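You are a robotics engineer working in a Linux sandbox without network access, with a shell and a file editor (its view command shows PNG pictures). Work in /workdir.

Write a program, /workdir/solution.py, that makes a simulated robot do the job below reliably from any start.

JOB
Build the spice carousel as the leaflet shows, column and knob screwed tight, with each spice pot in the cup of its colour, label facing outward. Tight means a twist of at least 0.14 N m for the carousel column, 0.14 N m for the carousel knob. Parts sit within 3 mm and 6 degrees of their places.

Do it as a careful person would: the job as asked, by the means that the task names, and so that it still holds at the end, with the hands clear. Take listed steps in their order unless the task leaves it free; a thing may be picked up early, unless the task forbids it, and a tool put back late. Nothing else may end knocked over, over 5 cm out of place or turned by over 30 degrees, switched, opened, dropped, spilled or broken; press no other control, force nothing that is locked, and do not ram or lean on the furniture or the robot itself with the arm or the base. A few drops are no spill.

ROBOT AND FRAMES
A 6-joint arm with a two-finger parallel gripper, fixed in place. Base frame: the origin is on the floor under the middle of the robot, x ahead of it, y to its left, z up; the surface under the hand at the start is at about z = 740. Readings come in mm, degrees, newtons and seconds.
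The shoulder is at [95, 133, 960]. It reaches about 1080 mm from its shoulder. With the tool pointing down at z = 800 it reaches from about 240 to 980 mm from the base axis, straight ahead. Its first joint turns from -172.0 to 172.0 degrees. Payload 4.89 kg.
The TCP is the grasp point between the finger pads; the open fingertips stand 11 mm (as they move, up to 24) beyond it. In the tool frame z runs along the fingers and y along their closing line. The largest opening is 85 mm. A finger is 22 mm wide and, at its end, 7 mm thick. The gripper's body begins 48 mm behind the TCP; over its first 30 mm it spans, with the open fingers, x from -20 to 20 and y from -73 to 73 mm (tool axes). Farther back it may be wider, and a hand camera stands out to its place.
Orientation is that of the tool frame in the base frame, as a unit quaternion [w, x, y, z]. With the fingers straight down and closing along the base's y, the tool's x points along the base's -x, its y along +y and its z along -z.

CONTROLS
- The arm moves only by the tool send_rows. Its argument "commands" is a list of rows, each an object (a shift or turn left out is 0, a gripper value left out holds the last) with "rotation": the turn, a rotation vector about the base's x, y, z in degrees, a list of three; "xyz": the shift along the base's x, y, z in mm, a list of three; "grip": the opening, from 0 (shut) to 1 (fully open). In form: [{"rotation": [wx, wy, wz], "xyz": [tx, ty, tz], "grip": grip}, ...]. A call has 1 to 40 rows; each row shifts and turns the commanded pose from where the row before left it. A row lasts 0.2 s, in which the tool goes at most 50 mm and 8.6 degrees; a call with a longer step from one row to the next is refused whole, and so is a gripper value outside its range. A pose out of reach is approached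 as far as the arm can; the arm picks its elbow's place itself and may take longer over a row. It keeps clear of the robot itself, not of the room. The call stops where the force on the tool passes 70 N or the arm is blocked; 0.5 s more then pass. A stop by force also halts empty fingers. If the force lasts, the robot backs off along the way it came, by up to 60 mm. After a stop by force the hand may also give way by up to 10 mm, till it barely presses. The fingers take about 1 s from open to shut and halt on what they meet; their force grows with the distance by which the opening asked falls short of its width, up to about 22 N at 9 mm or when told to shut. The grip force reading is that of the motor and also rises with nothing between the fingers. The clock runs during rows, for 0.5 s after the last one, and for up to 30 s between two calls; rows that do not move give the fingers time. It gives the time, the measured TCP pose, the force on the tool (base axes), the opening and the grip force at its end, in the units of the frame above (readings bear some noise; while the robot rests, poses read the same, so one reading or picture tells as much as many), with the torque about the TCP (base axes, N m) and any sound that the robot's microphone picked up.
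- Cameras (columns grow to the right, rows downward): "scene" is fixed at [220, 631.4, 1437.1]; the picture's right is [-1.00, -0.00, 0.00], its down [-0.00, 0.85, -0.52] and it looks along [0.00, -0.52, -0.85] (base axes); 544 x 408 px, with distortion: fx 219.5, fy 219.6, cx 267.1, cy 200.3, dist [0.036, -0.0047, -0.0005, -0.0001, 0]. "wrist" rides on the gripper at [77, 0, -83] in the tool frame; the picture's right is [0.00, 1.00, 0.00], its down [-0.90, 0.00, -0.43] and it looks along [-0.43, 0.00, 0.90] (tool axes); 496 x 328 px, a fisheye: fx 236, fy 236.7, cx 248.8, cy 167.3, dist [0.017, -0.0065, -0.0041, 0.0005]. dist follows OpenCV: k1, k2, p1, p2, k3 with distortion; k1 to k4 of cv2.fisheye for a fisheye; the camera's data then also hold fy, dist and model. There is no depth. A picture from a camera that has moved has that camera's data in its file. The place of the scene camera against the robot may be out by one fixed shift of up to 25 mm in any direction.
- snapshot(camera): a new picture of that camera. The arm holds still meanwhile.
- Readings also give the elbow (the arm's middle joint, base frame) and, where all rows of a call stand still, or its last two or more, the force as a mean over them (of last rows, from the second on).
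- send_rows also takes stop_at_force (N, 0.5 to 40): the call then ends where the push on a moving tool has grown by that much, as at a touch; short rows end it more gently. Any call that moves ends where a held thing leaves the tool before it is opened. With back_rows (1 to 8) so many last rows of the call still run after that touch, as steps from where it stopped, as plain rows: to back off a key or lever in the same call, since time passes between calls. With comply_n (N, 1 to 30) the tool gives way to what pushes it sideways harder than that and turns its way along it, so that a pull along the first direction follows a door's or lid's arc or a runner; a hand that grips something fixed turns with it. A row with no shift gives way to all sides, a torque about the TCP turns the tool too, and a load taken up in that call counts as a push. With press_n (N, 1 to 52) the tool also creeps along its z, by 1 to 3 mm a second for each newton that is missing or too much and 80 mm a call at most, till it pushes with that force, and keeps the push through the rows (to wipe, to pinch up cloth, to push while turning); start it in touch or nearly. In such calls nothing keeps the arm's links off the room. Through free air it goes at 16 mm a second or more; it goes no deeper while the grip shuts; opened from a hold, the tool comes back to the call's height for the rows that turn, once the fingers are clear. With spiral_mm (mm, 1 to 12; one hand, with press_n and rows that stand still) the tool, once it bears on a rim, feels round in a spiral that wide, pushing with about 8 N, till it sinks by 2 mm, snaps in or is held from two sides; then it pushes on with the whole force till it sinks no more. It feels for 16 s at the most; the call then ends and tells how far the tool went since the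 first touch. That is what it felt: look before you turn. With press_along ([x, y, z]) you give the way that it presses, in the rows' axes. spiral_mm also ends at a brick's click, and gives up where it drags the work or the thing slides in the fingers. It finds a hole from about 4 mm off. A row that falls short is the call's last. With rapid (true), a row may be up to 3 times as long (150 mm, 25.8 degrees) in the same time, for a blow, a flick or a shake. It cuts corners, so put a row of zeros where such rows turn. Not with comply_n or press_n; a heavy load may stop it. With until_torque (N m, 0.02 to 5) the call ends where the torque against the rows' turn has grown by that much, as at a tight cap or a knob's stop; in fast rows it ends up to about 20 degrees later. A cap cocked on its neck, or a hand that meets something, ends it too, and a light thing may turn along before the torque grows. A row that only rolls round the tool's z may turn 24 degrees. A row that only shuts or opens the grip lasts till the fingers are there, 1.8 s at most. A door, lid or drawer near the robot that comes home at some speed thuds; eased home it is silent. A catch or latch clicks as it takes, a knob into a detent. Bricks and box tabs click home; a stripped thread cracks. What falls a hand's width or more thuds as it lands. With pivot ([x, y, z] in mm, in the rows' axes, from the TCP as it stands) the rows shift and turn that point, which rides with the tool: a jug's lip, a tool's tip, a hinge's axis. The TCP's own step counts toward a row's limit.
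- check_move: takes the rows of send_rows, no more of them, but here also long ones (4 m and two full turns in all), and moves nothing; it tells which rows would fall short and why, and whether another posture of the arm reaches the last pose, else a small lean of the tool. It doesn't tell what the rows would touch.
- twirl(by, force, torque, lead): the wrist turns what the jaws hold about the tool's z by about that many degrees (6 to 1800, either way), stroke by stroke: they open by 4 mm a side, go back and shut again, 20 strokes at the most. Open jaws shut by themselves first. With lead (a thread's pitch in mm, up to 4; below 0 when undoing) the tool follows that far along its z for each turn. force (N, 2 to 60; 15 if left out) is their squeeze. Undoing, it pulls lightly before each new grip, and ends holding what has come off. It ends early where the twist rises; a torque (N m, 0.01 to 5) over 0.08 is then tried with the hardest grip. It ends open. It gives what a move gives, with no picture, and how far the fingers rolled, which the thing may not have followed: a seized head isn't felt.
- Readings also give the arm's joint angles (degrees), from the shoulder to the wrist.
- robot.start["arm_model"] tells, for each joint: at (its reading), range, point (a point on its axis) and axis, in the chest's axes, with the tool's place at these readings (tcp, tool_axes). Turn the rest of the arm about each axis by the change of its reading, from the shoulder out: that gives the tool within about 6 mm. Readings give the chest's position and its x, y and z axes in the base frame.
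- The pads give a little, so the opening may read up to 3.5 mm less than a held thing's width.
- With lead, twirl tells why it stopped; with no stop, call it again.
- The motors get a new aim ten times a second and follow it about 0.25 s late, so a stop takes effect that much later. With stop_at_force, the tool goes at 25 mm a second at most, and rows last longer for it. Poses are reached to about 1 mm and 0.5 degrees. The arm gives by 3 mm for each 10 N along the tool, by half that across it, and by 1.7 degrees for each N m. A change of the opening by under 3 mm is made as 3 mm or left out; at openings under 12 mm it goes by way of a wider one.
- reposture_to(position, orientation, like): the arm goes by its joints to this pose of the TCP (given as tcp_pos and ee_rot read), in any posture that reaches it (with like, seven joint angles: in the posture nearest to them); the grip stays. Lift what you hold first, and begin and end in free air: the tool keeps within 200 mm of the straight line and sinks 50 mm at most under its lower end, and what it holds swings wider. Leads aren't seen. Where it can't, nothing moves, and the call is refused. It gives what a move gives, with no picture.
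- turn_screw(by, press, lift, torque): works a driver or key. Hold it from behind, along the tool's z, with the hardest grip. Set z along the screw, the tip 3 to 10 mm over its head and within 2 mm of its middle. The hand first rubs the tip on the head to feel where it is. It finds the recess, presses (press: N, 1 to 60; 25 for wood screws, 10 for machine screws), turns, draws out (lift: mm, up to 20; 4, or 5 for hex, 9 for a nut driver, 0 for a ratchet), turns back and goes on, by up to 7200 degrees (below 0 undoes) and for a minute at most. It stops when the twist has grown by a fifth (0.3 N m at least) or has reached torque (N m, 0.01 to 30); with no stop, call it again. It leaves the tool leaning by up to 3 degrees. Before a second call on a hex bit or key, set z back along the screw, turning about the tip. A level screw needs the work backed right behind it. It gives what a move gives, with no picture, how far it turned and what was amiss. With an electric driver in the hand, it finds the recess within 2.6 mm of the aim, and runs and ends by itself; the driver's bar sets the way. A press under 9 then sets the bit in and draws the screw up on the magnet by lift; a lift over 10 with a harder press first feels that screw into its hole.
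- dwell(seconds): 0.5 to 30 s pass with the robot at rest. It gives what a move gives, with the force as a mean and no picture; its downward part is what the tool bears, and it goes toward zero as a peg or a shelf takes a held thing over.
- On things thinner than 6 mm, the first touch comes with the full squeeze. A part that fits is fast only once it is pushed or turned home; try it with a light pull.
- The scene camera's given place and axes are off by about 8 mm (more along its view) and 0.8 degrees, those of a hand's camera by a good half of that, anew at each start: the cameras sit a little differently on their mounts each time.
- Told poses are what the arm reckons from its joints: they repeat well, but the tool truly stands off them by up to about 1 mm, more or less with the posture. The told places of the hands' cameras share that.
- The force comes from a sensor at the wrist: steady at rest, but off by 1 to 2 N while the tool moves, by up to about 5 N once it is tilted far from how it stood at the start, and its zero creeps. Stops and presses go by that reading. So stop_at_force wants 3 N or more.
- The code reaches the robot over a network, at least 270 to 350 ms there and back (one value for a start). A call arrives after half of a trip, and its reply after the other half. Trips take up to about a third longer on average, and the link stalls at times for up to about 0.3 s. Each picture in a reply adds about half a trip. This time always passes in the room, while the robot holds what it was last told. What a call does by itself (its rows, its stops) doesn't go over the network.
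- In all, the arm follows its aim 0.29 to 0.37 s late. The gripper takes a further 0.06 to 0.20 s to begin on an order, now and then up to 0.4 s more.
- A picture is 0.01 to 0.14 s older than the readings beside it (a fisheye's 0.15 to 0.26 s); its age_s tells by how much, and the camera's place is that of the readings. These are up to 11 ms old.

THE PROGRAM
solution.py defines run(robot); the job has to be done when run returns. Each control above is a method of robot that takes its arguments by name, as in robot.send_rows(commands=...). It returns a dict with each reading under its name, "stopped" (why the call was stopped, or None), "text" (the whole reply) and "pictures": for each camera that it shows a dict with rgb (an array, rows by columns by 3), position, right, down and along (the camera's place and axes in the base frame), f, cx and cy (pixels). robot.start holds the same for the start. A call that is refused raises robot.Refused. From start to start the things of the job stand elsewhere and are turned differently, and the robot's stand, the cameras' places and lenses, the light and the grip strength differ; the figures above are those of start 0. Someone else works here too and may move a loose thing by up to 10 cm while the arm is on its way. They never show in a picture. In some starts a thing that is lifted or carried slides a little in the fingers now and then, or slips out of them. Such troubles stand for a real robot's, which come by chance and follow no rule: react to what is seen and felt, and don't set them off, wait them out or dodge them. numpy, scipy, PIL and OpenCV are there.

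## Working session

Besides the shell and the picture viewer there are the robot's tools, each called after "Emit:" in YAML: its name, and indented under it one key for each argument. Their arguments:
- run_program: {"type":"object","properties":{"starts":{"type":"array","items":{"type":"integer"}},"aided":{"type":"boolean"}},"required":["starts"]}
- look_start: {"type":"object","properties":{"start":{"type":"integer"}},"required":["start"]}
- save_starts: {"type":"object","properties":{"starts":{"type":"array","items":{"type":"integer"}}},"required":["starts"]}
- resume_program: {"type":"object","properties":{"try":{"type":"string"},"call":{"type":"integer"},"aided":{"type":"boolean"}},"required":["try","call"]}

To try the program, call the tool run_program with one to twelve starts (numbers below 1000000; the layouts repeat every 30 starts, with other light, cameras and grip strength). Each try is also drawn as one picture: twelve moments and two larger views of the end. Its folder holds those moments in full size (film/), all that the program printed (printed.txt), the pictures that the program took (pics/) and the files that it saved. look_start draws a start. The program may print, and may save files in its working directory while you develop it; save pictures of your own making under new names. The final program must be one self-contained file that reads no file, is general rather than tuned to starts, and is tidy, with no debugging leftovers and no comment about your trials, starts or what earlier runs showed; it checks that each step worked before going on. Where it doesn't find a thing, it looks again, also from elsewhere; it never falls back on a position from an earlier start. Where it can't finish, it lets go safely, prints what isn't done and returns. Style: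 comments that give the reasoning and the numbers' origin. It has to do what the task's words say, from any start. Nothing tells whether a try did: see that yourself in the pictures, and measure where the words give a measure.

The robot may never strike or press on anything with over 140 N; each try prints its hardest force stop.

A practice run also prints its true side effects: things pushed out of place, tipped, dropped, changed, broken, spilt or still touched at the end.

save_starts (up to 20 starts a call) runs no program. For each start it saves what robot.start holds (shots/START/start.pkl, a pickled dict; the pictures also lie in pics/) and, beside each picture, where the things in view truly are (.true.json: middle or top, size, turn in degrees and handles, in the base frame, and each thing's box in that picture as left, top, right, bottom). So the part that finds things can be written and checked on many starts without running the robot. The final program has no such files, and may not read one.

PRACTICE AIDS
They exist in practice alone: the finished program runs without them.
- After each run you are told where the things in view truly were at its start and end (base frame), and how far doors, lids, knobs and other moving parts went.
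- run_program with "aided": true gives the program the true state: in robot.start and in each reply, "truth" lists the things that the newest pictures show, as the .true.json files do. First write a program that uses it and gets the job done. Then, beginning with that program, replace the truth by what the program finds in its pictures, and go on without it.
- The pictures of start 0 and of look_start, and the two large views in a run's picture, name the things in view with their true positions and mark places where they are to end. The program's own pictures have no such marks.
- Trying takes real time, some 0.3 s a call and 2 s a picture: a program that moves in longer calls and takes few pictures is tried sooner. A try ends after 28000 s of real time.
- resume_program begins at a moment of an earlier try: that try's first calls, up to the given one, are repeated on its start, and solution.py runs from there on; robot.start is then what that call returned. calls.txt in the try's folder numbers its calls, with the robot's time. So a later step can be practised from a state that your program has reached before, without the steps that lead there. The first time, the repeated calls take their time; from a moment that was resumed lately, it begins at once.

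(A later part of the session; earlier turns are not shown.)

```bash
cd /workdir; cat src/g_plan.py src/z_dev.py
```

```text
# ---------------------------------------------------------------- grasps and routes

# How each kind is held: the height of the pads' contact on the part, how far in from the fingertips
# that lies, the opening that passes the part with 6 to 8 mm a side, and the width that the jaws then read.
Hold = namedtuple('Hold', 'height depth opening width')
HOLDS = {'bearing': Hold(4.5, 3, 50, 35), 'wheel': Hold(19, 11, 46, 31.5), 'column': Hold(63, 6.5, 42, 25.5),
         'knob': Hold(10, 6, 46, 29.7), 'pot': Hold(44, 15, 57, 44)}
# A pot that has rolled against something may leave room for the fingers only at one of its ends.
END_HOLDS = {'pot': [HOLDS['pot']._replace(height=height) for height in (LID_TOP - 7, 7)]}
STAND_OFF = 90      # drawn back this far from a grasp, fingers and load are clear above the 74 mm pots
APPROACH = np.array([0, 12, 25, 45, 65, STAND_OFF])     # where the way to a grasp is checked
SLIDE = 45          # the deepest grip, a pot's, lets its load sink this far before it is lost
HOVER = SLIDE + 5   # a load waits this high over its seat's top
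LEAST_GAP = 3


def grip_on(hold, yaw, pitch, places, table):
    """A pose of the hand in a part's frame whose fingertips clear the table with the part at these places."""
    tip = fingertip(hold.width)
    corners = np.array([(-11, 0, tip), (11, 0, tip)])

    def lack(grip):
        return max(0, *((table + 1.2 - apply(T @ grip, corners)[:, 2].min()) / max(-(T @ grip)[2, 2], 0.1) for T in places))
    # Leaning fingers get at a low part only with their lower corners, 8 mm off the pads' middle.
    centred = backed(hand_pose(UP * hold.height, yaw, pitch), tip - hold.depth)
    grip = min((centred @ pose((aside, 0, 0)) for aside in (0, 8, -8)), key=lambda grip: lack(grip) // 1)
    return backed(grip, lack(grip)) if lack(grip) < hold.depth else None


def way_to(grasp):
    return np.array([backed(grasp, step) for step in APPROACH])


def load_body(part, grip):
    return balls(apply(inverse(grip), part.rim_points()))


def rise_over(scene, part, goal):
    """How far above its goal a part hovers, clear of the cup or the spindle that it goes into."""
    if norm((goal[:3, 3] - scene.base.foot)[:2]) > 20:
        return HOVER + CUP_TOP - PLATE_TOP
    return HOVER + max(other.foot[2] + other.height for other in scene.built if other.kind != 'pot') - goal[2, 3]


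def path_gaps(scene, paths, body, without=()):
    """The least gap along each of several paths of poses; negative for one that the arm cannot follow."""
    gaps = np.full(len(paths), -99.0)
    # The fingers never point less than 27 degrees down, and they close along a nearly level line.
    # The reach has to leave something over for what the closer looks will change.
    able = (paths[:, 0, 2, 2] < -0.45) & (abs(paths[:, 0, 2, 1]) < 0.35) & reachable(paths, spare=8).all(1)
    if able.any():
        gaps[able] = scene.clearance(paths[able].reshape(-1, 4, 4), body, without).reshape(able.sum(), -1).min(1)
    return gaps


def placing_merits(scene, part, grip, goals, coming_from):
    """How well the part can be brought to each goal in that grip; minus infinity where it cannot."""
    places = np.array(goals) @ grip
    rises = [rise_over(scene, part, goal) for goal in goals]
    paths = np.array([[*way_to(place), shifted(place, UP * rise)] for place, rise in zip(places, rises)])
    gaps = path_gaps(scene, paths, hand_body(HOLDS[part.kind].opening), [part])
    # Best are room to spare, a camera that looks in at the carousel from outside, and little spinning on the way.
    inward = unit((scene.base.foot - places[:, :3, 3] + 0.02 * (scene.base.foot - SHOULDER)) * [1, 1, 0])
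    merits = (np.minimum(gaps, 15) - 3 * (places[:, :3, 0] * inward).sum(1) - 20 * abs(places[:, 2, 1])
              - abs(last_joint(places) - last_joint(coming_from)) / 90)
    return np.where(gaps < LEAST_GAP, -np.inf, merits)


def clear_grips(scene, part, hold, goal, leans):
    """The grips in which the part can be taken and later be turned like the goal, each with a merit.

    A fallen part is stood up by a quarter turn about the closing line, with the hand leaning half of that each way.
    """
    hand = hand_body(hold.opening)
    first_yaw = 0 if part.upright else bearing_of(part.pose[2, :3])     # this one closes along a level line
    half_way = (tilt_of(part.pose) + tilt_of(goal)) / 2
    pitches = [pitch + lean for pitch in ((half_way, -half_way) if half_way > 5 else (0,)) for lean in leans]
    found = []
    for yaw, pitch in itertools.product(first_yaw + np.arange(0, 360, 10), pitches):
        grip = grip_on(hold, yaw, pitch, [part.pose, goal], scene.table)
        if grip is None:
            continue
        pick = part.pose @ grip
        gap = path_gaps(scene, way_to(pick)[None], hand)[0]
        if gap < LEAST_GAP:
            continue
        # The part may start out in a cup or against something; it just must not dig in further.
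        load_gaps = scene.clearance(way_to(pick), load_body(part, grip), [part])
        if load_gaps[1:].min() > min(1, load_gaps[0] - 6):
            # What has failed once from one side is rather tried from another.
            repeats = sum(norm((pick - old)[:3, 3]) < 10 and norm(turn_between(pick, old)) < 25 for old in part.tried)
            found.append((grip, min(gap, 15) - abs(last_joint(pick)) / 180 - 20 * abs(pick[2, 1]) - 4 * repeats))
    return found


def plan_grasp(scene, part, places, hold=None, may_lean=True):
    """The grip and the goal that suit each other with most room to spare, or None.

    Each of the places is a list of goals, and the first place that will do is
    taken.  The fingers point straight down where they can, and lean only for reach or room.
    """
    for leans in [(0,)] + [(12, -12), (25, -25), (40, -40)] * may_lean if places else []:
        grips = clear_grips(scene, part, hold or HOLDS[part.kind], places[0][0], leans)
        for goals in places if grips else []:
            merits = np.array([merit + placing_merits(scene, part, grip, goals, part.pose @ grip) for grip, merit in grips])
            if merits.max() > -np.inf:
                row, column = np.unravel_index(merits.argmax(), merits.shape)
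                return grips[row][0], goals[column]
    return None


def plan_route(scene, start, end, body, without=()):
    """Corners of the shortest clear route through stations above both ends and above the table's middle, or None."""
    # Anything loose may have been moved since it was seen, so the way across should clear the pots.
    floor = scene.table + 85 + max((T[2, 3] - apply(T, body[:, :3])[:, 2] + body[:, 3]).max() for T in (start, end))
    # Between the robot and the leaflet, 500 mm out, the hand has room for any turn.
    hub = SHOULDER + 500 * heading(bearing_of(start[:3, 3] + end[:3, 3] - 2 * SHOULDER))
    stations = [start, end] + [backed(T, 60) for T in (start, end) if T[2, 2] > -0.99]
    for height in floor + np.array([0, 40, 90, 150, 220]):
        for T, pull in itertools.product((start, end), (0, 60, 140)):
            place = T[:3, 3] + pull * unit((hub - T[:3, 3]) * [1, 1, 0]) + UP * max(0, height - T[2, 3])
            if all(norm(place - other[:3, 3]) > 5 for other in (start, end)):
                stations.append(posed(place, T[:3, 2], last_joint(T)))
        stations.append(posed(np.array([*hub[:2], height]), unit(start[:3, 2] + end[:3, 2]),
                              (last_joint(start) + last_joint(end)) / 2))
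    start_gap = scene.clearance(start[None], body, without)[0]

    def cost(A, B):
        low = min(A[2, 3], B[2, 3]) < floor - 1 and norm((A - B)[:2, 3]) > 30
        return norm((A - B)[:3, 3]) + norm(turn_between(A, B)) + 40 + 500 * low

    def clear(A, B, margin):
        poses = between(A, B, 15)
        from_start, from_end = norm(poses[:, :3, 3] - start[:3, 3]), norm(poses[:, :3, 3] - end[:3, 3])
        # The ends may be as tight as a grasp is; the margin is wanted as the hand gets away from them.
        wanted = np.minimum(margin, np.minimum(min(2, start_gap - 1) + margin * from_start / 120, margin * from_end / 120))
        return (reachable(poses) | (from_start < 30)).all() and (scene.clearance(poses, body, without) > wanted).all()

    for margin in (12, 4):
        queue, reached = [(0, 0, [0])], set()       # A*, with a leg checked only when its turn comes
        while queue:
            _, spent, route = heapq.heappop(queue)
            here = stations[route[-1]]
            if route[-1] in reached or (len(route) > 1 and not clear(stations[route[-2]], here, margin)):
                continue
            if here is end:
                return [stations[k] for k in route[1:]]
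            reached.add(route[-1])
            for k, there in enumerate(stations):
                total = spent + cost(here, there)
                heapq.heappush(queue, (total + norm((there - end)[:3, 3]), total, route + [k]))
    return None




# ======== development harness (not part of the final program)
import pickle, time, traceback, builtins
NAMES={'chilli':'red','curry':'yellow','pepper':'green','salt':'blue','five':'orange','garlic':'purple','cumin':'teal','ginger':'pink'}
LOG=open('log.txt','w'); DEV=dict(calls=0,truth={},job=None,n=0,t=0,notes=[])
def log(*a):
    LOG.write('[%d %.0f] '%(DEV['calls'],DEV['t'])+' '.join(str(np.round(x,2).tolist()) if isinstance(x,(np.ndarray,float,np.floating)) else str(x) for x in a)+'\n'); LOG.flush()
def print(*a):
    log('PRINT',*a); t=' '.join(map(str,a))
    if 'is in its place' not in t: DEV['notes'].append('[%d]'%DEV['calls']+t)
def tmatch(part,truth):
    c=[t for t in truth if t['name'].endswith(part.kind) and (part.kind not in('pot','wheel') or NAMES.get(t['name'].split()[0],t['name'].split()[0])==part.name.split()[0])]
    return min(c,key=lambda t:norm(part.middle-t['centre'])) if c else None
def terr(part):
    t=tmatch(part,DEV.get('last',[])) if part.pose is not None else None
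    if not t: return 'no truth'
    return 'true %s yaw %s tilt %s | est-true %s dyaw %.1f tilt %.1f'%(t['centre'],t['yaw'],t['tilt'],np.round(part.middle-t['centre'],1).tolist(),wrap(bearing_of(part.pose[:3,0])-t['yaw']+90),tilt_of(part.pose))
class Spy:
    def __init__(s,r): s.r=r; s.start=r.start; s.Refused=r.Refused
    def __getattr__(s,k):
        def f(**kw):
            if k=='send_rows' and DEV.get('drop') is not None and DEV['job'].load and not set(kw)-{'commands'}:
                rows=kw['commands']
                if DEV['drop']<len(rows):
                    n=DEV['drop']; DEV['drop']=None; log('SABOTAGE',DEV['job'].load.name)
                    r=dict(f(commands=rows[:n]+[dict(rows[n],grip=1.0)]+[{}]*3)); r['stopped']='sabotage'; return r
                DEV['drop']-=len(rows)
            r=getattr(s.r,k)(**kw); DEV['calls']+=1; DEV['t']=r.get('time',DEV['t'])
            if 'truth' in r:
                DEV['last']=r['truth']; ld=DEV['job'].load
                for t in r['truth']:
                    if 'bearing' in t['name']: continue
                    o=DEV['truth'].get(t['name']); DEV['truth'][t['name']]=t
                    if o and (norm(np.subtract(o['centre'],t['centre']))>4 or abs(wrap(o['yaw']-t['yaw']))>5) and not (ld and tmatch(ld,[t])): log('MOVED',t['name'],o['centre'],o['yaw'],'->',t['centre'],t['yaw'],'tilt',t['tilt'])
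                if ld and 'left' in (r.get('stopped') or ''): log('SLIP',ld.name,terr(ld))
            if k=='twirl' and not DEV.get('keys'): DEV['keys']=1; log(list(r))
            if k=='snapshot':
                DEV['n']+=1; j=DEV['job']
                if kw['camera']=='wrist':
                    st=dict(error=j.camera.error,told=j.camera.told,scene=j.scene,load=j.load,grip=j.grip)
                    pickle.dump(dict(r,tcp_pos=j.arm.reading['tcp_pos'],ee_rot=j.arm.reading['ee_rot'],width=j.arm.width,state=plain(st)),open('snap_%03d_%d.pkl'%(DEV['n'],DEV['calls']),'wb'))
                log('  snap',DEV['n'])
            else:
                known=('time','tcp_pos','ee_rot','ft_force','ft_torque','width','grasp_force','joint angles','elbow','chest','joints allow','truth','stopped')
                extra=[l[:150] for l in r['text'].split('\n') if not l.startswith(known)]
                log('  ',k,len(kw.get('commands',[])),{a:b for a,b in kw.items() if a!='commands'} or '',r['tcp_pos'],'F',r['ft_force'],'Tz',r['ft_torque'][2],'w',r['width'],r['stopped'] or '',extra or '')
            return r
        return f
def plain(o):
    if isinstance(o,(Part,Leaflet,Scene)): return {'__':type(o).__name__,**plain(o.__dict__)}
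    if isinstance(o,dict): return {k:plain(v) for k,v in o.items()}
    if isinstance(o,list): return [plain(v) for v in o]
    return o
def traced(cls,name,after=None):
    f=getattr(cls,name)
    def g(self,*a,**k):
        p=[x for x in a if isinstance(x,Part)] or ([self.load] if getattr(self,'load',None) else [])
        t0=time.process_time()
        r=f(self,*a,**k)
        log(name,p[0].name if p else '','->',np.round(r,2).tolist() if isinstance(r,(tuple,float)) else r if isinstance(r,(bool,np.bool_)) else '',terr(p[0]) if p else '',after(self) if after else '','cpu %.1f'%(time.process_time()-t0))
        return r
    setattr(cls,name,g)
for n_ in ('measure','placing_error','find_carousel'): traced(Scene,n_)
traced(Scene,'track_carousel',lambda s:terr(s.top_tier()[0]))
for n_ in ('measure_load','lower_onto','screw_tight','shift','recover','mount','spot','turn_label'): traced(Job,n_)
_settle=Scene.settle
def settle(self,part,views,spot):
    t0=time.process_time(); r=_settle(self,part,views,spot); log('  settle',part.name,'at',spot,'agree',float(r.agreement),terr(r),'cpu %.1f'%(time.process_time()-t0)); return r
Scene.settle=settle
_pg=plan_grasp
def plan_grasp(scene,part,goals,*a,**k):
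    t0=time.process_time(); r=_pg(scene,part,goals,*a,**k); log('plan_grasp',part.name,a,'tilt %.0f'%tilt_of(part.pose),'->',None if r is None else 'hand tilt %.0f / %.0f'%(180-tilt_of(part.pose@r[0]),180-tilt_of(r[1]@r[0])),'cpu %.1f'%(time.process_time()-t0)); return r
_ml=Job.measure_load
def ml(self,view):
    g=self.grip.copy(); _ml(self,view); d=inverse(g)@self.grip
    if norm(d[:3,3])>1 or norm(turn_between(g,self.grip))>2: log('REGRIP',d[:3,3],turn_between(g,self.grip)); DEV['notes'].append('[%d]regrip %s %.0f/%.0f'%(DEV['calls'],self.load.name,norm(d[:3,3]),norm(turn_between(g,self.grip))))
Job.measure_load=ml
traced(Job,'survey',lambda j:'table %.1f cal %s'%(j.scene.table,np.round(j.camera.error[:3,3],1)))
def judge(T):
    g={t['name']:t for t in T}; out=[]; B=g.get('carousel base') or g.get('black carousel wheel') or g.get('white carousel wheel')
    if not B: return 'no base seen'
    B=np.array(B['centre'][:2]); worst=0; n=0
    for t in T:
        c=np.array(t['centre']); r=norm(c[:2]-B); nm=t['name']; z=t['foot_top_z'][0]-740
        if nm.endswith('pot'):
            col=NAMES[nm.split()[0]]; up=col in('purple','teal','pink','orange'); w=g.get(('white' if up else 'black')+' carousel wheel')
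            k={'yellow':0,'green':1,'blue':2,'red':3,'purple':0,'teal':1,'pink':2,'orange':3}[col]
            az=w['yaw']+90*k if w else float(bearing_of(c[:2]-B)); e=norm(c[:2]-B-66*heading(az)[:2]); la=wrap(t['yaw']-90-az); worst=max(worst,abs(la)); n+=1
            if e>2.5 or abs(la)>4.5 or abs(z-(137 if up else 27))>2.5 or t['tilt']>3: out.append('%s e%.1f label%.0f z%.0f tilt%s'%(col,e,la,z,t['tilt']))
        elif nm!='leaflet' and 'base' not in nm:
            zs={'thrust bearing':(14,124),'black carousel wheel':(23,),'white carousel wheel':(133,),'carousel column':(54,),'carousel knob':(164,)}[nm]; n+=1
            if r>2 or min(abs(z-q) for q in zs)>(3 if 'wheel' in nm else 1.1): out.append('%s r%.1f z%.0f'%(nm,r,z))
    return ('BAD '+'; '.join(out) if out else 'GOOD')+' seen %d worst label %.0f'%(n,worst)
_init=Job.__init__
def init(self,robot): DEV['job']=self; _init(self,robot)
Job.__init__=init
SABOTAGE=%SAB%
RNG=np.random.default_rng()
_take=Job.take
def take(self,part,grip):
    if RNG.random()<SABOTAGE and DEV.get('drops',0)<3: DEV['drop']=int(RNG.integers(1,26)); DEV['drops']=DEV.get('drops',0)+1
    else: DEV['drop']=None
    return _take(self,part,grip)
Job.take=take
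real_run=run
def run(robot):
    spy=Spy(robot)
    try: real_run(spy)
    except Exception: log(traceback.format_exc()); DEV['notes'].append('CRASH '+traceback.format_exc()[-300:])
    if 'truth' in robot.start:
        T={}
        for cam in ('scene','wrist'):
            for t in spy.snapshot(camera=cam)['truth']: T[t['name'],tuple(t['centre'])]=t
        DEV['notes'].append(judge(list(T.values()))); log(list(T.values()))
    log(DEV['notes']); builtins.print(' '.join(DEV['notes'][:-1])[-420:]+' '+DEV['notes'][-1][:90])
_ps=Job.plan_shift
def ps(self,part):
    st=DEV.setdefault('stage',0); now=90*round(tilt_of(part.pose)/90); r=None
    if SABOTAGE and part.kind=='pot':
        if st==0 and now==90: r=plan_grasp(self.scene,part,self.parking(part,LYING),END_HOLDS['pot'][int(RNG.integers(2))])
        elif st==1 and now==90: r=plan_grasp(self.scene,part,self.parking(part,INVERTED))
        elif st==2 and now==180: r=plan_grasp(self.scene,part,self.parking(part,INVERTED))
        if r: DEV['stage']+=1; log('FORCED stage',st); DEV['notes'].append('F%d'%st)
    return r or _ps(self,part)
Job.plan_shift=ps
```

```bash
cd /workdir; sed -n 1,330p src/h_job.py
```

```text
# ---------------------------------------------------------------- the job

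PITCH = 1.25                            # of both threads, M8
THREAD = {'column': 5.0, 'knob': 7.5}   # how far each sinks from the thread's start to its seat: 4 and 6 turns
TIGHT = 0.14                            # N m, from the task
MOST_TURN = 6                           # degrees, from the task
ATTEMPTS = 20                           # at one part, counting the searches in between
EMPTY = 4                               # jaws that read less hold nothing: the thinnest part is an 8 mm stud
STANDING, LYING, INVERTED = 0, 90, 180  # a part's tilt
SURVEY_HEIGHT = 315                     # 40 mm of air between the open fingertips and the leaflet's top


class Job:
    def __init__(self, robot):
        self.robot = robot
        self.arm = Arm(robot)
        self.camera = Camera(robot.start, self.arm.pose)
        self.scene = Scene()
        self.load = self.grip = None        # the part in the hand, and the hand's pose in its frame
        self.current = None                 # the part that a trouble would be about
        self.corrections = Counter()        # of each pot's label
        self.askew = 0                      # turns the views when a step is repeated, so that they show something new

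    # ---- moving and looking

    def look(self):
        picture = self.robot.snapshot(camera='wrist')['pictures']['wrist']
        return View(picture, self.camera, self.arm.pose[:3, 3], self.arm.width)

    def travel(self, target, opening=None):
        body = hand_body(self.arm.width)
        if opening is not None:
            body = np.concatenate([body, hand_body(opening)])
        bodies = [body]
        if self.load:       # with room for it to slide down the pads on the way, wherever that can be had
            load = load_body(self.load, self.grip)
            down = -SLIDE * unit(self.arm.aim[2, :3] + target[2, :3])
            bodies = [np.concatenate([body, load, load + [*down / 2, 0], load + [*down, 0]]), np.concatenate([body, load])]
        for body in bodies:
            route = plan_route(self.scene, self.arm.aim, target, body, [self.load])
            if route:
                return self.arm.move(route, step=30 if self.load else 45, opening=opening)
        raise Trouble('there is no clear route')

    def within_reach(self, target):
        """A pose of the open hand, raised or drawn towards the middle of the work as reach and room demand."""
        hub = SHOULDER + 520 * heading(bearing_of(self.scene.base.foot - SHOULDER) if self.scene.built else 45)
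        shifts = [share * (hub - target[:3, 3]) * [1, 1, 0] + lift * UP
                  for share in np.arange(0, 1.01, 0.04) for lift in range(0, 201, 20)]
        for shift in sorted(shifts, key=lambda shift: norm(shift) + shift[2]):
            near = shifted(target, shift)
            if reachable(near) and self.scene.clearance(near[None], hand_body(FULL_OPENING))[0] > 20:
                return near
        raise Trouble('there is no room to look')

    def view_from(self, target):
        self.travel(self.within_reach(target), FULL_OPENING)
        return self.look()

    def view_over(self, place, height, turn=0, pitch=0):
        """A picture with the fingers pointing at a place on the table, the camera on the robot's side unless turned."""
        yaw = bearing_of(self.scene.wall[:3, 0]) - 90 + turn + self.askew
        return self.view_from(backed(hand_pose(self.scene.on_table(place), yaw, pitch), height))

    # ---- getting to know the scene

    def sweep(self, number=0):
        """Pictures of the whole table in two rows.  Each further sweep looks from other places and sides."""
        wall = self.scene.wall
        along, deeper, turn = [(0, 0, 0), (-110, -40, 30), (110, 30, -30)][number]
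        depth = (self.scene.base.foot - wall[:3, 3]) @ wall[:3, 1] + deeper
        lanes = along + np.array([230, 470, 730, 970])      # the table is 1200 mm long, from the wall on
        stops = [(x, depth + 50) for x in lanes] + [(x, depth - 130) for x in lanes[::-1]]
        return [self.view_over(apply(wall, np.array([x, y, 0])), SURVEY_HEIGHT, turn) for x, y in stops]

    def survey(self, number):
        """Finds everything and calibrates the camera.  Each further survey looks from other places."""
        scene, arm = self.scene, self.arm
        height = scene.table + SURVEY_HEIGHT
        arm.move([self.within_reach(shifted(arm.aim, UP * (height - arm.aim[2, 3])))], opening=FULL_OPENING)
        scene.parts, scene.built, scene.leaflet, scene.wall = {}, [], None, None
        self.camera.error = np.eye(4)
        # The table stands ahead and to the left.  Three pictures from a safe arc show nearly all of it.
        angles = [(10, 45, 80), (0, 30, 60, 85), (5, 25, 45, 65, 85)][number]
        angles = angles if bearing_of(arm.pose[:3, 3] - SHOULDER) < 45 else angles[::-1]
        wide = [self.view_from(hand_pose([*(SHOULDER + (490 + 30 * number) * heading(a))[:2], height], a))
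                for a in angles]
        scene.find_large_parts(wide, SHOULDER + 520 * heading(45))
        scene.find_surroundings(wide)
        # 190 mm keep the fingertips well above the column, which has not been found yet.
        close = [self.view_over(scene.base.foot, 190, *turn) for turn in ((-90, 0), (90, 0), (0, 22), (0, 0))]
        large = list(scene.parts.values())
        calibrate(self.camera, large, wide + close)
        for part in large:
            if any(trace.share > 0.5 and agreement([trace]) < 0.45 for trace in traces_of([part], wide + close, large)):
                raise Trouble(f'the {part.name} has moved')
        scene.name_cups(wide + close)
        for sweep in range(3):
            missing = scene.find_small_parts(self.sweep(sweep) + close * (sweep == 0))
            if not missing:
                break
        else:
            raise Trouble(f'not found: {", ".join(missing)}')
        scene.field = cv2.convexHull(np.float32([part.foot[:2] for part in scene.parts.values()]))
        self.feel_table()
        calibrate(self.camera, large, wide + close)

    def free_spots(self, radius, near, without=()):
        """Places between the parts, so surely on the table, with room for a thing of that radius; the best first."""
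        scene = self.scene
        grid = level_grid(scene.on_table(scene.base.foot), 500, 20).reshape(-1, 3)
        grid = grid[[cv2.pointPolygonTest(scene.field, tuple(p[:2]), True) > 0 for p in grid]]
        room = np.min([thing.distance(grid + UP * 3) for thing in scene.things(without)], 0)
        room = np.minimum(room, norm(grid - scene.base.foot) - WHEEL_RADIUS) - radius
        # Beyond 60 mm, further room is of no use to the hand, and a short way counts for more.
        merit = np.minimum(room, 60) - norm(grid - near) / 15
        spots = []
        for spot in grid[room > 5][np.argsort(-merit[room > 5])]:
            if all(norm(spot - other) > 50 for other in spots):
                spots.append(spot)
        return spots[:12]

    def feel_table(self):
        """Touches the table with the open fingertips, since the bearings are taken 1.5 mm above it."""
        scene, arm = self.scene, self.arm
        tip, body = fingertip(FULL_OPENING), hand_body(FULL_OPENING)
        for spot, turn in itertools.product(self.free_spots(35, scene.base.foot), (0, -90, 90)):
            touch = hand_pose(spot + UP * (tip + 12), bearing_of(spot - SHOULDER) + turn)
            if path_gaps(scene, np.array([[backed(touch, d) for d in range(0, 101, 20)]]), body)[0] > 14:
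                break
        else:
            return
        self.travel(backed(touch, 100), FULL_OPENING)
        if not arm.follow([touch], step=5, stop_at_force=5) and arm.follow([backed(touch, -24)], step=1, stop_at_force=4):
            change = arm.pose[2, 3] - tip - scene.table
            scene.table += change
            for thing in scene.things():
                thing.pose = shifted(thing.pose, UP * change)
        arm.move([backed(touch, 100)])

    def find_carousel(self):
        """Measures the carousel from above, wherever it has been pushed to.  Tells whether it was found."""
        scene = self.scene
        top = scene.top_tier()[0].foot[2] - scene.table
        if scene.track_carousel([self.view_over(scene.base.foot, top + 190)]):
            return True
        views = [self.view_over(scene.base.foot, top + 290, turn) for turn in (-40, 40)]
        return scene.find_carousel(views) and scene.track_carousel([self.view_over(scene.base.foot, top + 190)])

    def search_for(self, part):
        """Finds a loose part in any attitude: near where it was, then all over the table.  Returns the views."""
        scene, centre = self.scene, self.scene.spot_under(part)
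        side = 70 * scene.wall[:3, 0]
        views = [self.view_over(centre + offset, 290, turn) for offset, turn in ((side, 25), (-side, -25))]
        if self.spot(part, views, centre, 230):
            return views
        for sweep in range(2):
            views = self.sweep(sweep)
            if self.spot(part, views, scene.base.foot, 660):
                return views
        raise Trouble(f'the {part.name} is not to be found')

    def spot(self, part, views, centre, half):
        """Picks a part out of wide views.  Close looks have to bear it out: from afar, lying may pass for standing."""
        scene = self.scene
        # Chrome that mirrors the table has next to no outline from afar, but its glint is worth a look.
        for guess in scene.guesses(part, views, centre, half, trust=0.3)[:3]:
            if guess.agreement < LEAST_AGREEMENT[part.kind] - 0.1:
                break
            spot = scene.spot_under(guess)
            height = spot[2] - scene.table + 130 + part.extent
            close = [self.view_over(spot, height, turn, 15) for turn in (-90, 0, 90)]
            found = scene.guesses(part, close, spot, 50)[0]
            if scene.confirmed(found, close, found.agreement):
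                part.adopt(found)
                return True
        return False

    # ---- taking and putting

    def holds(self, part):
        """Whether the jaws stand at the part's width, or at that of its narrower top after a slide."""
        return -6 < self.arm.width - HOLDS[part.kind].width < 3.5

    def grasp(self, part, grip):
        """Looks at the part from above its grasp, goes down to it and shuts the jaws."""
        arm, hold, self.current = self.arm, HOLDS[part.kind], part
        planned = part.pose @ grip
        part.tried.append(planned)
        self.travel(backed(planned, STAND_OFF), hold.opening)
        if not self.scene.measure(part, [self.look()]):
            raise Trouble(f'the {part.name} is not where it was')
        pick = part.pose @ grip
        if norm(turn_between(planned, pick)) > 12:
            raise Trouble(f'the {part.name} has been turned')
        # Briskly till the fingertips are 8 mm short of the part, then by feel.
        reach = fingertip(hold.opening) - load_body(part, grip)[:, 2].min()
        arm.move([backed(pick, min(STAND_OFF, reach + 8))], step=25)
        if arm.follow([pick], step=4, stop_at_force=5) and norm((arm.pose - pick)[:3, 3]) > 2.5:
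            raise Trouble(f'the fingers met something on their way to the {part.name}')
        hand = arm.pose
        arm.grip(0)
        if not self.holds(part):
            raise Trouble(f'the jaws read {arm.width:.0f} mm, which is not the {part.name}')
        # The jaws have pushed the part into their middle plane.
        closing = hand[:3, 1]
        part.pose = shifted(part.pose, closing * ((hand[:3, 3] - apply(part.pose, UP * hold.height)) @ closing))
        self.grip = inverse(part.pose) @ hand

    def take(self, part, grip):
        """Grips a part, lifts it and looks how it hangs."""
        self.grasp(part, grip)
        self.load, rest, pick = part, part.pose, self.arm.aim
        self.arm.move([backed(pick, STAND_OFF)], step=15)
        self.measure_load(self.look())
        # With half of the hold gone it might not last the way, and its old place is the nearest.
        if norm((rest @ self.grip - pick)[:3, 3]) > SLIDE / 2:
            self.arm.follow([pick], step=3, stop_at_force=4)
            part.pose = rest
            self.let_go(part)
            raise Trouble(f'the {part.name} has slid down the fingers')

    def measure_load(self, view):
        """Checks how the load sits in the hand.  It may have slid down the pads, or swung about the closing line."""
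        part, tool = self.load, view.tool
        if self.arm.width < EMPTY:
            raise Trouble(f'the {part.name} has slipped out')
        x, y, z = tool[:3, :3].T
        part.pose, hold = tool @ inverse(self.grip), HOLDS[part.kind]
        contact = apply(tool, UP * (fingertip(hold.width) - hold.depth))

        def fitted(trial, spread, search):
            turns = [spread * y] + [UP] * (part.kind == 'wheel')
            fit([trial], [view], Freedom([spread * x, y / 2, spread * z], turns, contact), search=search)
            return trial

        def evidence(trial):
            """Outline points that lie on edges, less the third of all that would by chance."""
            return (Trace(trial, view).support() - 0.35).sum()

        def swung(angle):
            """The best fit at about that swing, hanging from anywhere between the pads' middle and their ends."""
            trials = [part.at(pose(contact + lower * z, angle * y) @ pose(slide * z - contact) @ part.pose)
                      for lower in np.arange(0, hold.depth + 1, 3) for slide in np.arange(-6, min(SLIDE, part.height), 2)]
            return fitted(max(trials, key=evidence), 1.5, 2)
        best = kept = fitted(part.at(part.pose), 0.5, 0)
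        trace = Trace(kept, view)
        if agreement([trace]) < 0.8:
            # The grasp tells the pose better than one picture can, so a change has to gain the more, the larger it is.
            most = 18 if part.kind == 'wheel' else 90       # by then a wheel's plate meets the fingers
            trials = [(swung(angle), 0.12 + abs(angle) / 600) for angle in range(-most, most + 1, 6)] + [(kept, 0)]
            best = max(trials, key=lambda trial: evidence(trial[0]) - trial[1] * len(trace.points))[0]
        # Black and chrome parts show so few edges between the black fingers that a wrong pose may agree by 0.55.
        if agreement([Trace(best, view)]) > 0.62 and (best is not kept or norm(kept.middle - part.middle) > 1.5):
            part.pose = best.pose
        self.grip = inverse(part.pose) @ tool

    def lower_onto(self, place, tolerance):
        """Lowers the load by feel till it bears, with the hand at the place.  Tells whether it got there."""
        arm = self.arm
        # 8 mm more allow for a wheel that dips; with no touch by then, there is nothing under the load.
        if not arm.follow([shifted(place, -UP * 8)], step=2, stop_at_force=4):
            return False
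        for radius in (3, 4):
            if arm.pose[2, 3] < place[2, 3] + tolerance or not self.holds(self.load):
                break
            # The clearances are under a millimetre, so a part often lands on a rim first.
            arm.send([{}] * 5, press_n=8, spiral_mm=radius, press_along=[0, 0, -1])
        if not self.holds(self.load):
            raise Trouble(f'the {self.load.name} has slipped out')
        return arm.pose[2, 3] < place[2, 3] + tolerance

    def let_go(self, part):
        """Opens the jaws and draws them off the part."""
        self.load = None
        self.arm.grip(HOLDS[part.kind].opening)
        self.arm.move([backed(self.arm.aim, STAND_OFF)], step=20)

    def fit_load(self, spin, planned_grip):
        """Brings the load over its goal, measures both in one picture, and lowers it home."""
        scene, arm, part = self.scene, self.arm, self.load

        def check_grip():
            # A slide is made up for on the way down, but screwing needs the whole grip, square to the thread.
            swing, slide = norm(self.grip[:3, 2] - planned_grip[:3, 2]), norm(self.grip[:3, 3] - planned_grip[:3, 3])
            if not self.holds(part) or math.degrees(swing) > 5 or (part.kind in THREAD and slide > 4):
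                raise Trouble(f'the {part.name} has shifted in the fingers')
        for _ in range(4):
            check_grip()
            goal = scene.goal(part, spin)
            rise = UP * rise_over(scene, part, goal)
            hover = shifted(goal @ self.grip, rise)
            self.travel(hover)
            view = self.look()
            self.measure_load(view)
            check_grip()
            # A wheel in the hand hides the carousel; the picture after the step before has to do.
            if part.kind != 'wheel' and not scene.track_carousel([view]):
                raise Trouble('the carousel is not where it was')
            place = scene.goal(part, spin) @ self.grip
            if norm((place - hover)[:2, 3]) > 6 or norm(turn_between(place, hover)) > 6:
                continue
            # A thread starts only 5 mm below its stud's top; a cup or spindle has the part by 5 mm short of home.
            seat, tolerance = shifted(place, UP * THREAD.get(part.kind, 0)), 2.5 if part.kind in THREAD else 5
            if (not arm.follow([shifted(place, rise - UP * (HOVER - 7))], step=5, stop_at_force=4)
                    and self.lower_onto(seat, tolerance)):
                return
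            arm.move([shifted(arm.pose, UP * (hover[2, 3] - arm.pose[2, 3]))], step=10)
        raise Trouble(f'the {part.name} does not go home')

    def screw_tight(self, part):
        """Runs the part down its thread till the wrist's sensor feels the twist.  Tells whether it did."""
        self.load, rolled = None, 0         # from here on the thread holds it, and it must not be lifted again
        for _ in range(5):
            # Twice the twist asked for leaves a margin and is still short of what the pads can pass on.
            reply = self.arm.note(self.robot.twirl(by=1800, force=20, torque=2 * TIGHT, lead=PITCH))
            rolled += abs(reply['fingers rolled'])
            if 'torque' in (reply['stopped'] or ''):
                return rolled > 0.7 * 360 * THREAD[part.kind] / PITCH     # a thread that jams early is not home
        return False

    def goals(self, part):
        scene = self.scene
        if part.kind == 'pot':
            return [scene.goal(part)]
        if part.name == 'white wheel':       # cup above cup, as the leaflet shows
            return [scene.goal(part, bearing_of(scene.parts['black wheel'].pose[:3, 0]))]
        # With a gap between two cups facing the leaflet, the hand has most room at all four.
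        spins = bearing_of(scene.leaflet.pose[:3, 0]) + np.arange(45, 405, 90 if part.kind == 'wheel' else 45)
        return [scene.goal(part, spin) for spin in spins]
```

```bash
cd /workdir; sed -n 331,600p src/h_job.py
```

```text
    def parking(self, part, tilt):
        """Poses of that tilt in which a part may be put down and taken again, in one list for each free spot."""
        hold, angles = HOLDS[part.kind], np.arange(0, 360, 30)
        # The side that is uppermost stays so.  From upside down, any side may come up.
        rolls = 180 - bearing_of(part.pose[2, :3]) + (angles if tilt_of(part.pose) > 135 else angles[:1])
        places = []
        contact = {STANDING: hold.height, LYING: part.radius, INVERTED: part.height - hold.height}[tilt]
        for spot in self.free_spots(part.extent if tilt == LYING else part.radius, part.middle, [part]):
            # The hand will come straight from above, or lean over a part that is to be turned.
            over = spot + UP * (contact + fingertip(hold.opening))
            again = np.array([way_to(hand_pose(over, angle + 180, 45 * (tilt != STANDING))) for angle in angles])
            roomy = angles[path_gaps(self.scene, again, hand_body(hold.opening), [part]) > 8]
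            if tilt == LYING and len(roomy):
                places.append([shifted(part.resting(tilt, angle) @ spun(roll), spot) for angle in roomy for roll in rolls])
            elif len(roomy) > 3:
                places.append([shifted(part.resting(tilt, angle), spot) for angle in range(0, 360, 45)])
        return places

    def set_down(self, goal):
        """Puts the load on the table, all the way from the pots' height by feel, and looks how it rests."""
        arm, part = self.arm, self.load
        self.travel(shifted(goal @ self.grip, UP * 80))
        self.measure_load(self.look())
        place = shifted(arm.aim, goal[:3, 3] - part.foot)
        if not arm.follow([shifted(place, UP * 10)], step=5, stop_at_force=5):
            arm.follow([shifted(place, -UP * 30)], step=2, stop_at_force=4)
        part.pose = goal
        self.let_go(part)
        if not self.scene.measure(part, [self.view_over(part.middle, 130 + part.extent)]):
            raise Trouble(f'the {part.name} does not rest where it was put')

    def plan_shift(self, part):
        """A grip and a pose on a free spot: a quarter turn nearer to standing, or with no room for that, as it is."""
        now = 90 * round(tilt_of(part.pose) / 90)
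        ways = [(max(now - 90, STANDING), None)]
        if now != STANDING:
            ways += [(now, hold) for hold in [None] + END_HOLDS.get(part.kind, [])]
        for tilt, hold in ways:
            plan = plan_grasp(self.scene, part, self.parking(part, tilt), hold)
            if plan:
                return plan
        return None

    def hemming(self, part):
        """The loose neighbours without which the part could be taken, the nearest first."""
        scene, everything = self.scene, self.scene.parts
        near = sorted((other for other in scene.loose if other is not part), key=lambda other: other.distance(part.middle))
        for count in range(1, min(4, len(near)) + 1):
            scene.parts = {name: other for name, other in everything.items() if other not in near[:count]}
            plan = self.plan_shift(part)
            scene.parts = everything
            if plan:
                return near[count - 1::-1]
        return []

    def shift(self, part):
        """Moves a part to a free spot, or first a neighbour that hems it in."""
        plan, moved = self.plan_shift(part), part
        for other in [] if plan else self.hemming(part):
            plan, moved = self.plan_shift(other), other
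            if plan:
                break
        if not plan:
            raise Trouble(f'the {part.name} cannot be reached')
        self.take(moved, plan[0])
        self.set_down(plan[1])

    # ---- the steps

    def bring(self, part):
        """Takes a part to its place on the carousel, and screws it tight if it has a thread."""
        scene = self.scene
        for other in scene.loose:
            # The wheels are wider than the base, and the hand has to get at what stands beside them.
            if other is not part and other.distance(scene.base.foot + WHEEL_RADIUS * CIRCLE + UP * 25).min() < 5:
                self.shift(other)
        for _ in range(5):
            # The wrist can only screw what it holds along its own axis.
            plan = part.upright and plan_grasp(scene, part, [self.goals(part)], may_lean=part.kind not in THREAD)
            if plan:
                break
            self.shift(part)
            if not self.find_carousel():
                raise Trouble('the carousel is not to be found')
        else:
            raise Trouble(f'there is no room to bring the {part.name} to its place')
        self.take(part, plan[0])
        spin = bearing_of(plan[1][:3, 0])
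        self.fit_load(spin, plan[0])
        part.pose = scene.goal(part, spin)
        if part.kind in THREAD and not self.screw_tight(part):
            raise Unfinished(f'the {part.name} does not screw home')

    def turn_label(self, pot):
        """Twists a pot that stands in its cup till its label faces outward.  Tells whether there was such a pot."""
        scene = self.scene
        if pot.kind != 'pot' or not scene.at_goal(pot):
            return False
        plan = plan_grasp(scene, pot, [[scene.goal(pot)]])
        if not plan or abs(scene.label_error(pot)) > 30:        # a longer swing needs its way checked
            return False
        self.grasp(pot, plan[0])
        pot.pose = pot.pose @ spun(-scene.label_error(pot))
        self.arm.move([pot.pose @ self.grip], stop_at_force=10)
        return True

    def mount(self, part):
        """Puts a part in its place and looks whether it sits right."""
        scene, self.current = self.scene, part
        if not self.turn_label(part):
            self.bring(part)
        scene.built.append(part)
        self.let_go(part)
        self.inspect([part], [self.look()], MOST_TURN - 3)      # less the worst error of a close reading
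        tier = scene.top_tier()
        if len(tier) == 5 and part in tier:      # later pots may have jogged the earlier ones
            self.inspect(tier[1:], self.overhead(), MOST_TURN - 1)

    def inspect(self, parts, views, most_turn):
        """Strikes off mounted parts that do not sit right.  What is not plainly seen gets a look from above."""
        scene = self.scene

        def offsets_in(views):
            tracked = scene.track_carousel(views)
            return [scene.placing_error(part, views) if tracked else np.inf for part in parts]
        offsets = offsets_in(views)
        if max(offsets) > MOST_OFFSET and self.find_carousel():
            offsets = offsets_in(self.overhead())
        for part, offset in zip(parts, offsets):
            # What has been screwed home stays, whatever the pictures make of it.
            if offset > MOST_OFFSET and part.kind not in THREAD:
                scene.built.remove(part)
                self.current = part
                raise Trouble(f'the {part.name} does not sit right')
            if part.kind == 'pot' and abs(scene.label_error(part)) > most_turn:
                print(f'The label of the {part.name} looks {abs(scene.label_error(part)):.0f} degrees off.')
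                self.corrections[part.name] += 1
                if self.corrections[part.name] <= 4:        # after that, the reading is what errs
                    scene.built.remove(part)

    def overhead(self):
        height = self.scene.top_tier()[0].foot[2] - self.scene.table + 190
        return [self.view_over(self.scene.base.foot, height, turn) for turn in (-60, 60)]

    def draw_back(self):
        """Draws the hand back along its fingers, out of whatever it was at, as far as there is room."""
        path = np.array([backed(self.arm.aim, distance) for distance in range(0, STAND_OFF + 1, 10)])
        gaps = self.scene.clearance(path, hand_body(self.arm.width), [self.current])
        fine = reachable(path) & (gaps > min(gaps[0], LEAST_GAP) - 2) & (path[:, 2, 3] < self.scene.table + 330)
        count = np.cumprod(fine[1:]).sum()
        if count:
            self.arm.move([path[count]], step=15)

    def empty_hand(self):
        """Puts down what the hand still holds, or else opens it and draws it back."""
        arm, scene, part = self.arm, self.scene, self.load
        if part:
            arm.grip(0)     # a stop halts the fingers, and only shut ones tell whether they still have it
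            part.pose = arm.pose @ inverse(self.grip)
        if part and arm.width > EMPTY:
            # If it hangs too far askew to be stood or laid, it is let down as it hangs and left to settle.
            body = np.concatenate([hand_body(HOLDS[part.kind].opening), load_body(part, self.grip)])
            lowest = (apply(arm.pose, body[:, :3])[:, 2] - body[:, 3]).min()
            hanging = shifted(part.pose, -np.array([*part.middle[:2], lowest - 2]))
            askew = [[pose(spot, UP * angle) @ hanging for angle in range(0, 360, 45)]
                     for spot in self.free_spots(part.extent, part.middle, [part])]
            for goals in self.parking(part, STANDING) + self.parking(part, LYING) + askew:
                merits = placing_merits(scene, part, self.grip, goals, arm.pose)
                if merits.max() > -np.inf:
                    return self.set_down(goals[merits.argmax()])
            raise Trouble(f'there is no room to put the {part.name} down')
        if part:        # it has dropped; straight down is the first guess
            part.pose = pose(scene.on_table(part.middle), UP * bearing_of(part.pose[:3, 0]))
        self.load = None
        arm.grip(max(arm.width, HOLDS[self.current.kind].opening))
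        self.draw_back()

    def recover(self):
        """After a trouble: empties the hand, and finds the carousel, the part and its neighbours anew."""
        scene, part = self.scene, self.current
        self.empty_hand()
        seen = self.find_carousel()
        views = self.search_for(part) if part not in scene.built else []
        # Whatever moved the part may have moved those near it as well.
        for other in scene.loose:
            shown = [t for t in traces_of([other], views, scene.things()) if t.share > 0.7]
            if other is not part and len(shown) > 1 and not scene.measure(other, views):
                self.search_for(other)
        if [part] == self.missing()[:1] and part.kind not in THREAD and scene.at_goal(part):
            scene.built.append(part)        # it has dropped into its place
        if not (seen or part.kind == 'wheel' or self.find_carousel()):      # a fallen wheel may be hiding it
            raise Trouble('the carousel is not to be found')
        if part in scene.built:
            self.inspect([part], self.overhead(), MOST_TURN - 2)

    def steps(self):
        """The leaflet's order.  Opposite cups are filled in turn, which keeps a wheel level."""
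        parts = self.scene.parts
        lower, upper = ([f'{parts[wheel].cups[k]} pot' for k in (0, 2, 1, 3)] for wheel in ('black wheel', 'white wheel'))
        stack = list(STACK)
        return [parts[name] for name in stack[:3] + lower + stack[3:] + upper]

    def missing(self):
        return [part for part in self.steps() if part not in self.scene.built]

    def get_to_know(self):
        for number in range(3):
            try:
                self.survey(number)
                if self.find_carousel():
                    return
            except Trouble as trouble:
                print(f'Looking around: {trouble}.')
        self.scene.built = []
        raise Unfinished('the parts were not all found')

    def build(self):
        self.get_to_know()
        attempts, trouble = Counter(), None
        while trouble or self.missing():
            part = self.current if trouble else self.missing()[0]
            attempts[part.name] += 1
            self.askew = (0, 0, 0, 15, -15, 30, -30)[attempts[part.name] % 7]
            if attempts[part.name] > ATTEMPTS:
                raise Unfinished(trouble or f'the {part.name} does not come right')
            try:
                if trouble:
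                    self.recover()
                else:
                    self.mount(part)
                trouble = None
            except Trouble as reason:
                trouble = str(reason)
                print(f'At the {part.name}: {trouble}.')

    def give_up(self):
        """Leaves the hand empty and clear.  With no better place, a load goes straight down onto what is below."""
        arm = self.arm
        try:
            if self.current:
                self.empty_hand()
        except Trouble:
            if self.load:
                arm.follow([shifted(arm.aim, UP * (self.scene.table - arm.aim[2, 3]))], step=5, stop_at_force=4)
                arm.grip(HOLDS[self.load.kind].opening)
            arm.follow([shifted(arm.aim, UP * STAND_OFF)], step=5, stop_at_force=8)


def run(robot):
    job = Job(robot)
    try:
        job.build()
        print('The carousel is built.')
    except (Unfinished, robot.Refused) as reason:
        job.give_up()
        left = ', '.join(part.name for part in job.missing()) if job.scene.built else 'everything'
        print(f'Not done, because {reason}. Still to be mounted: {left}.')
```

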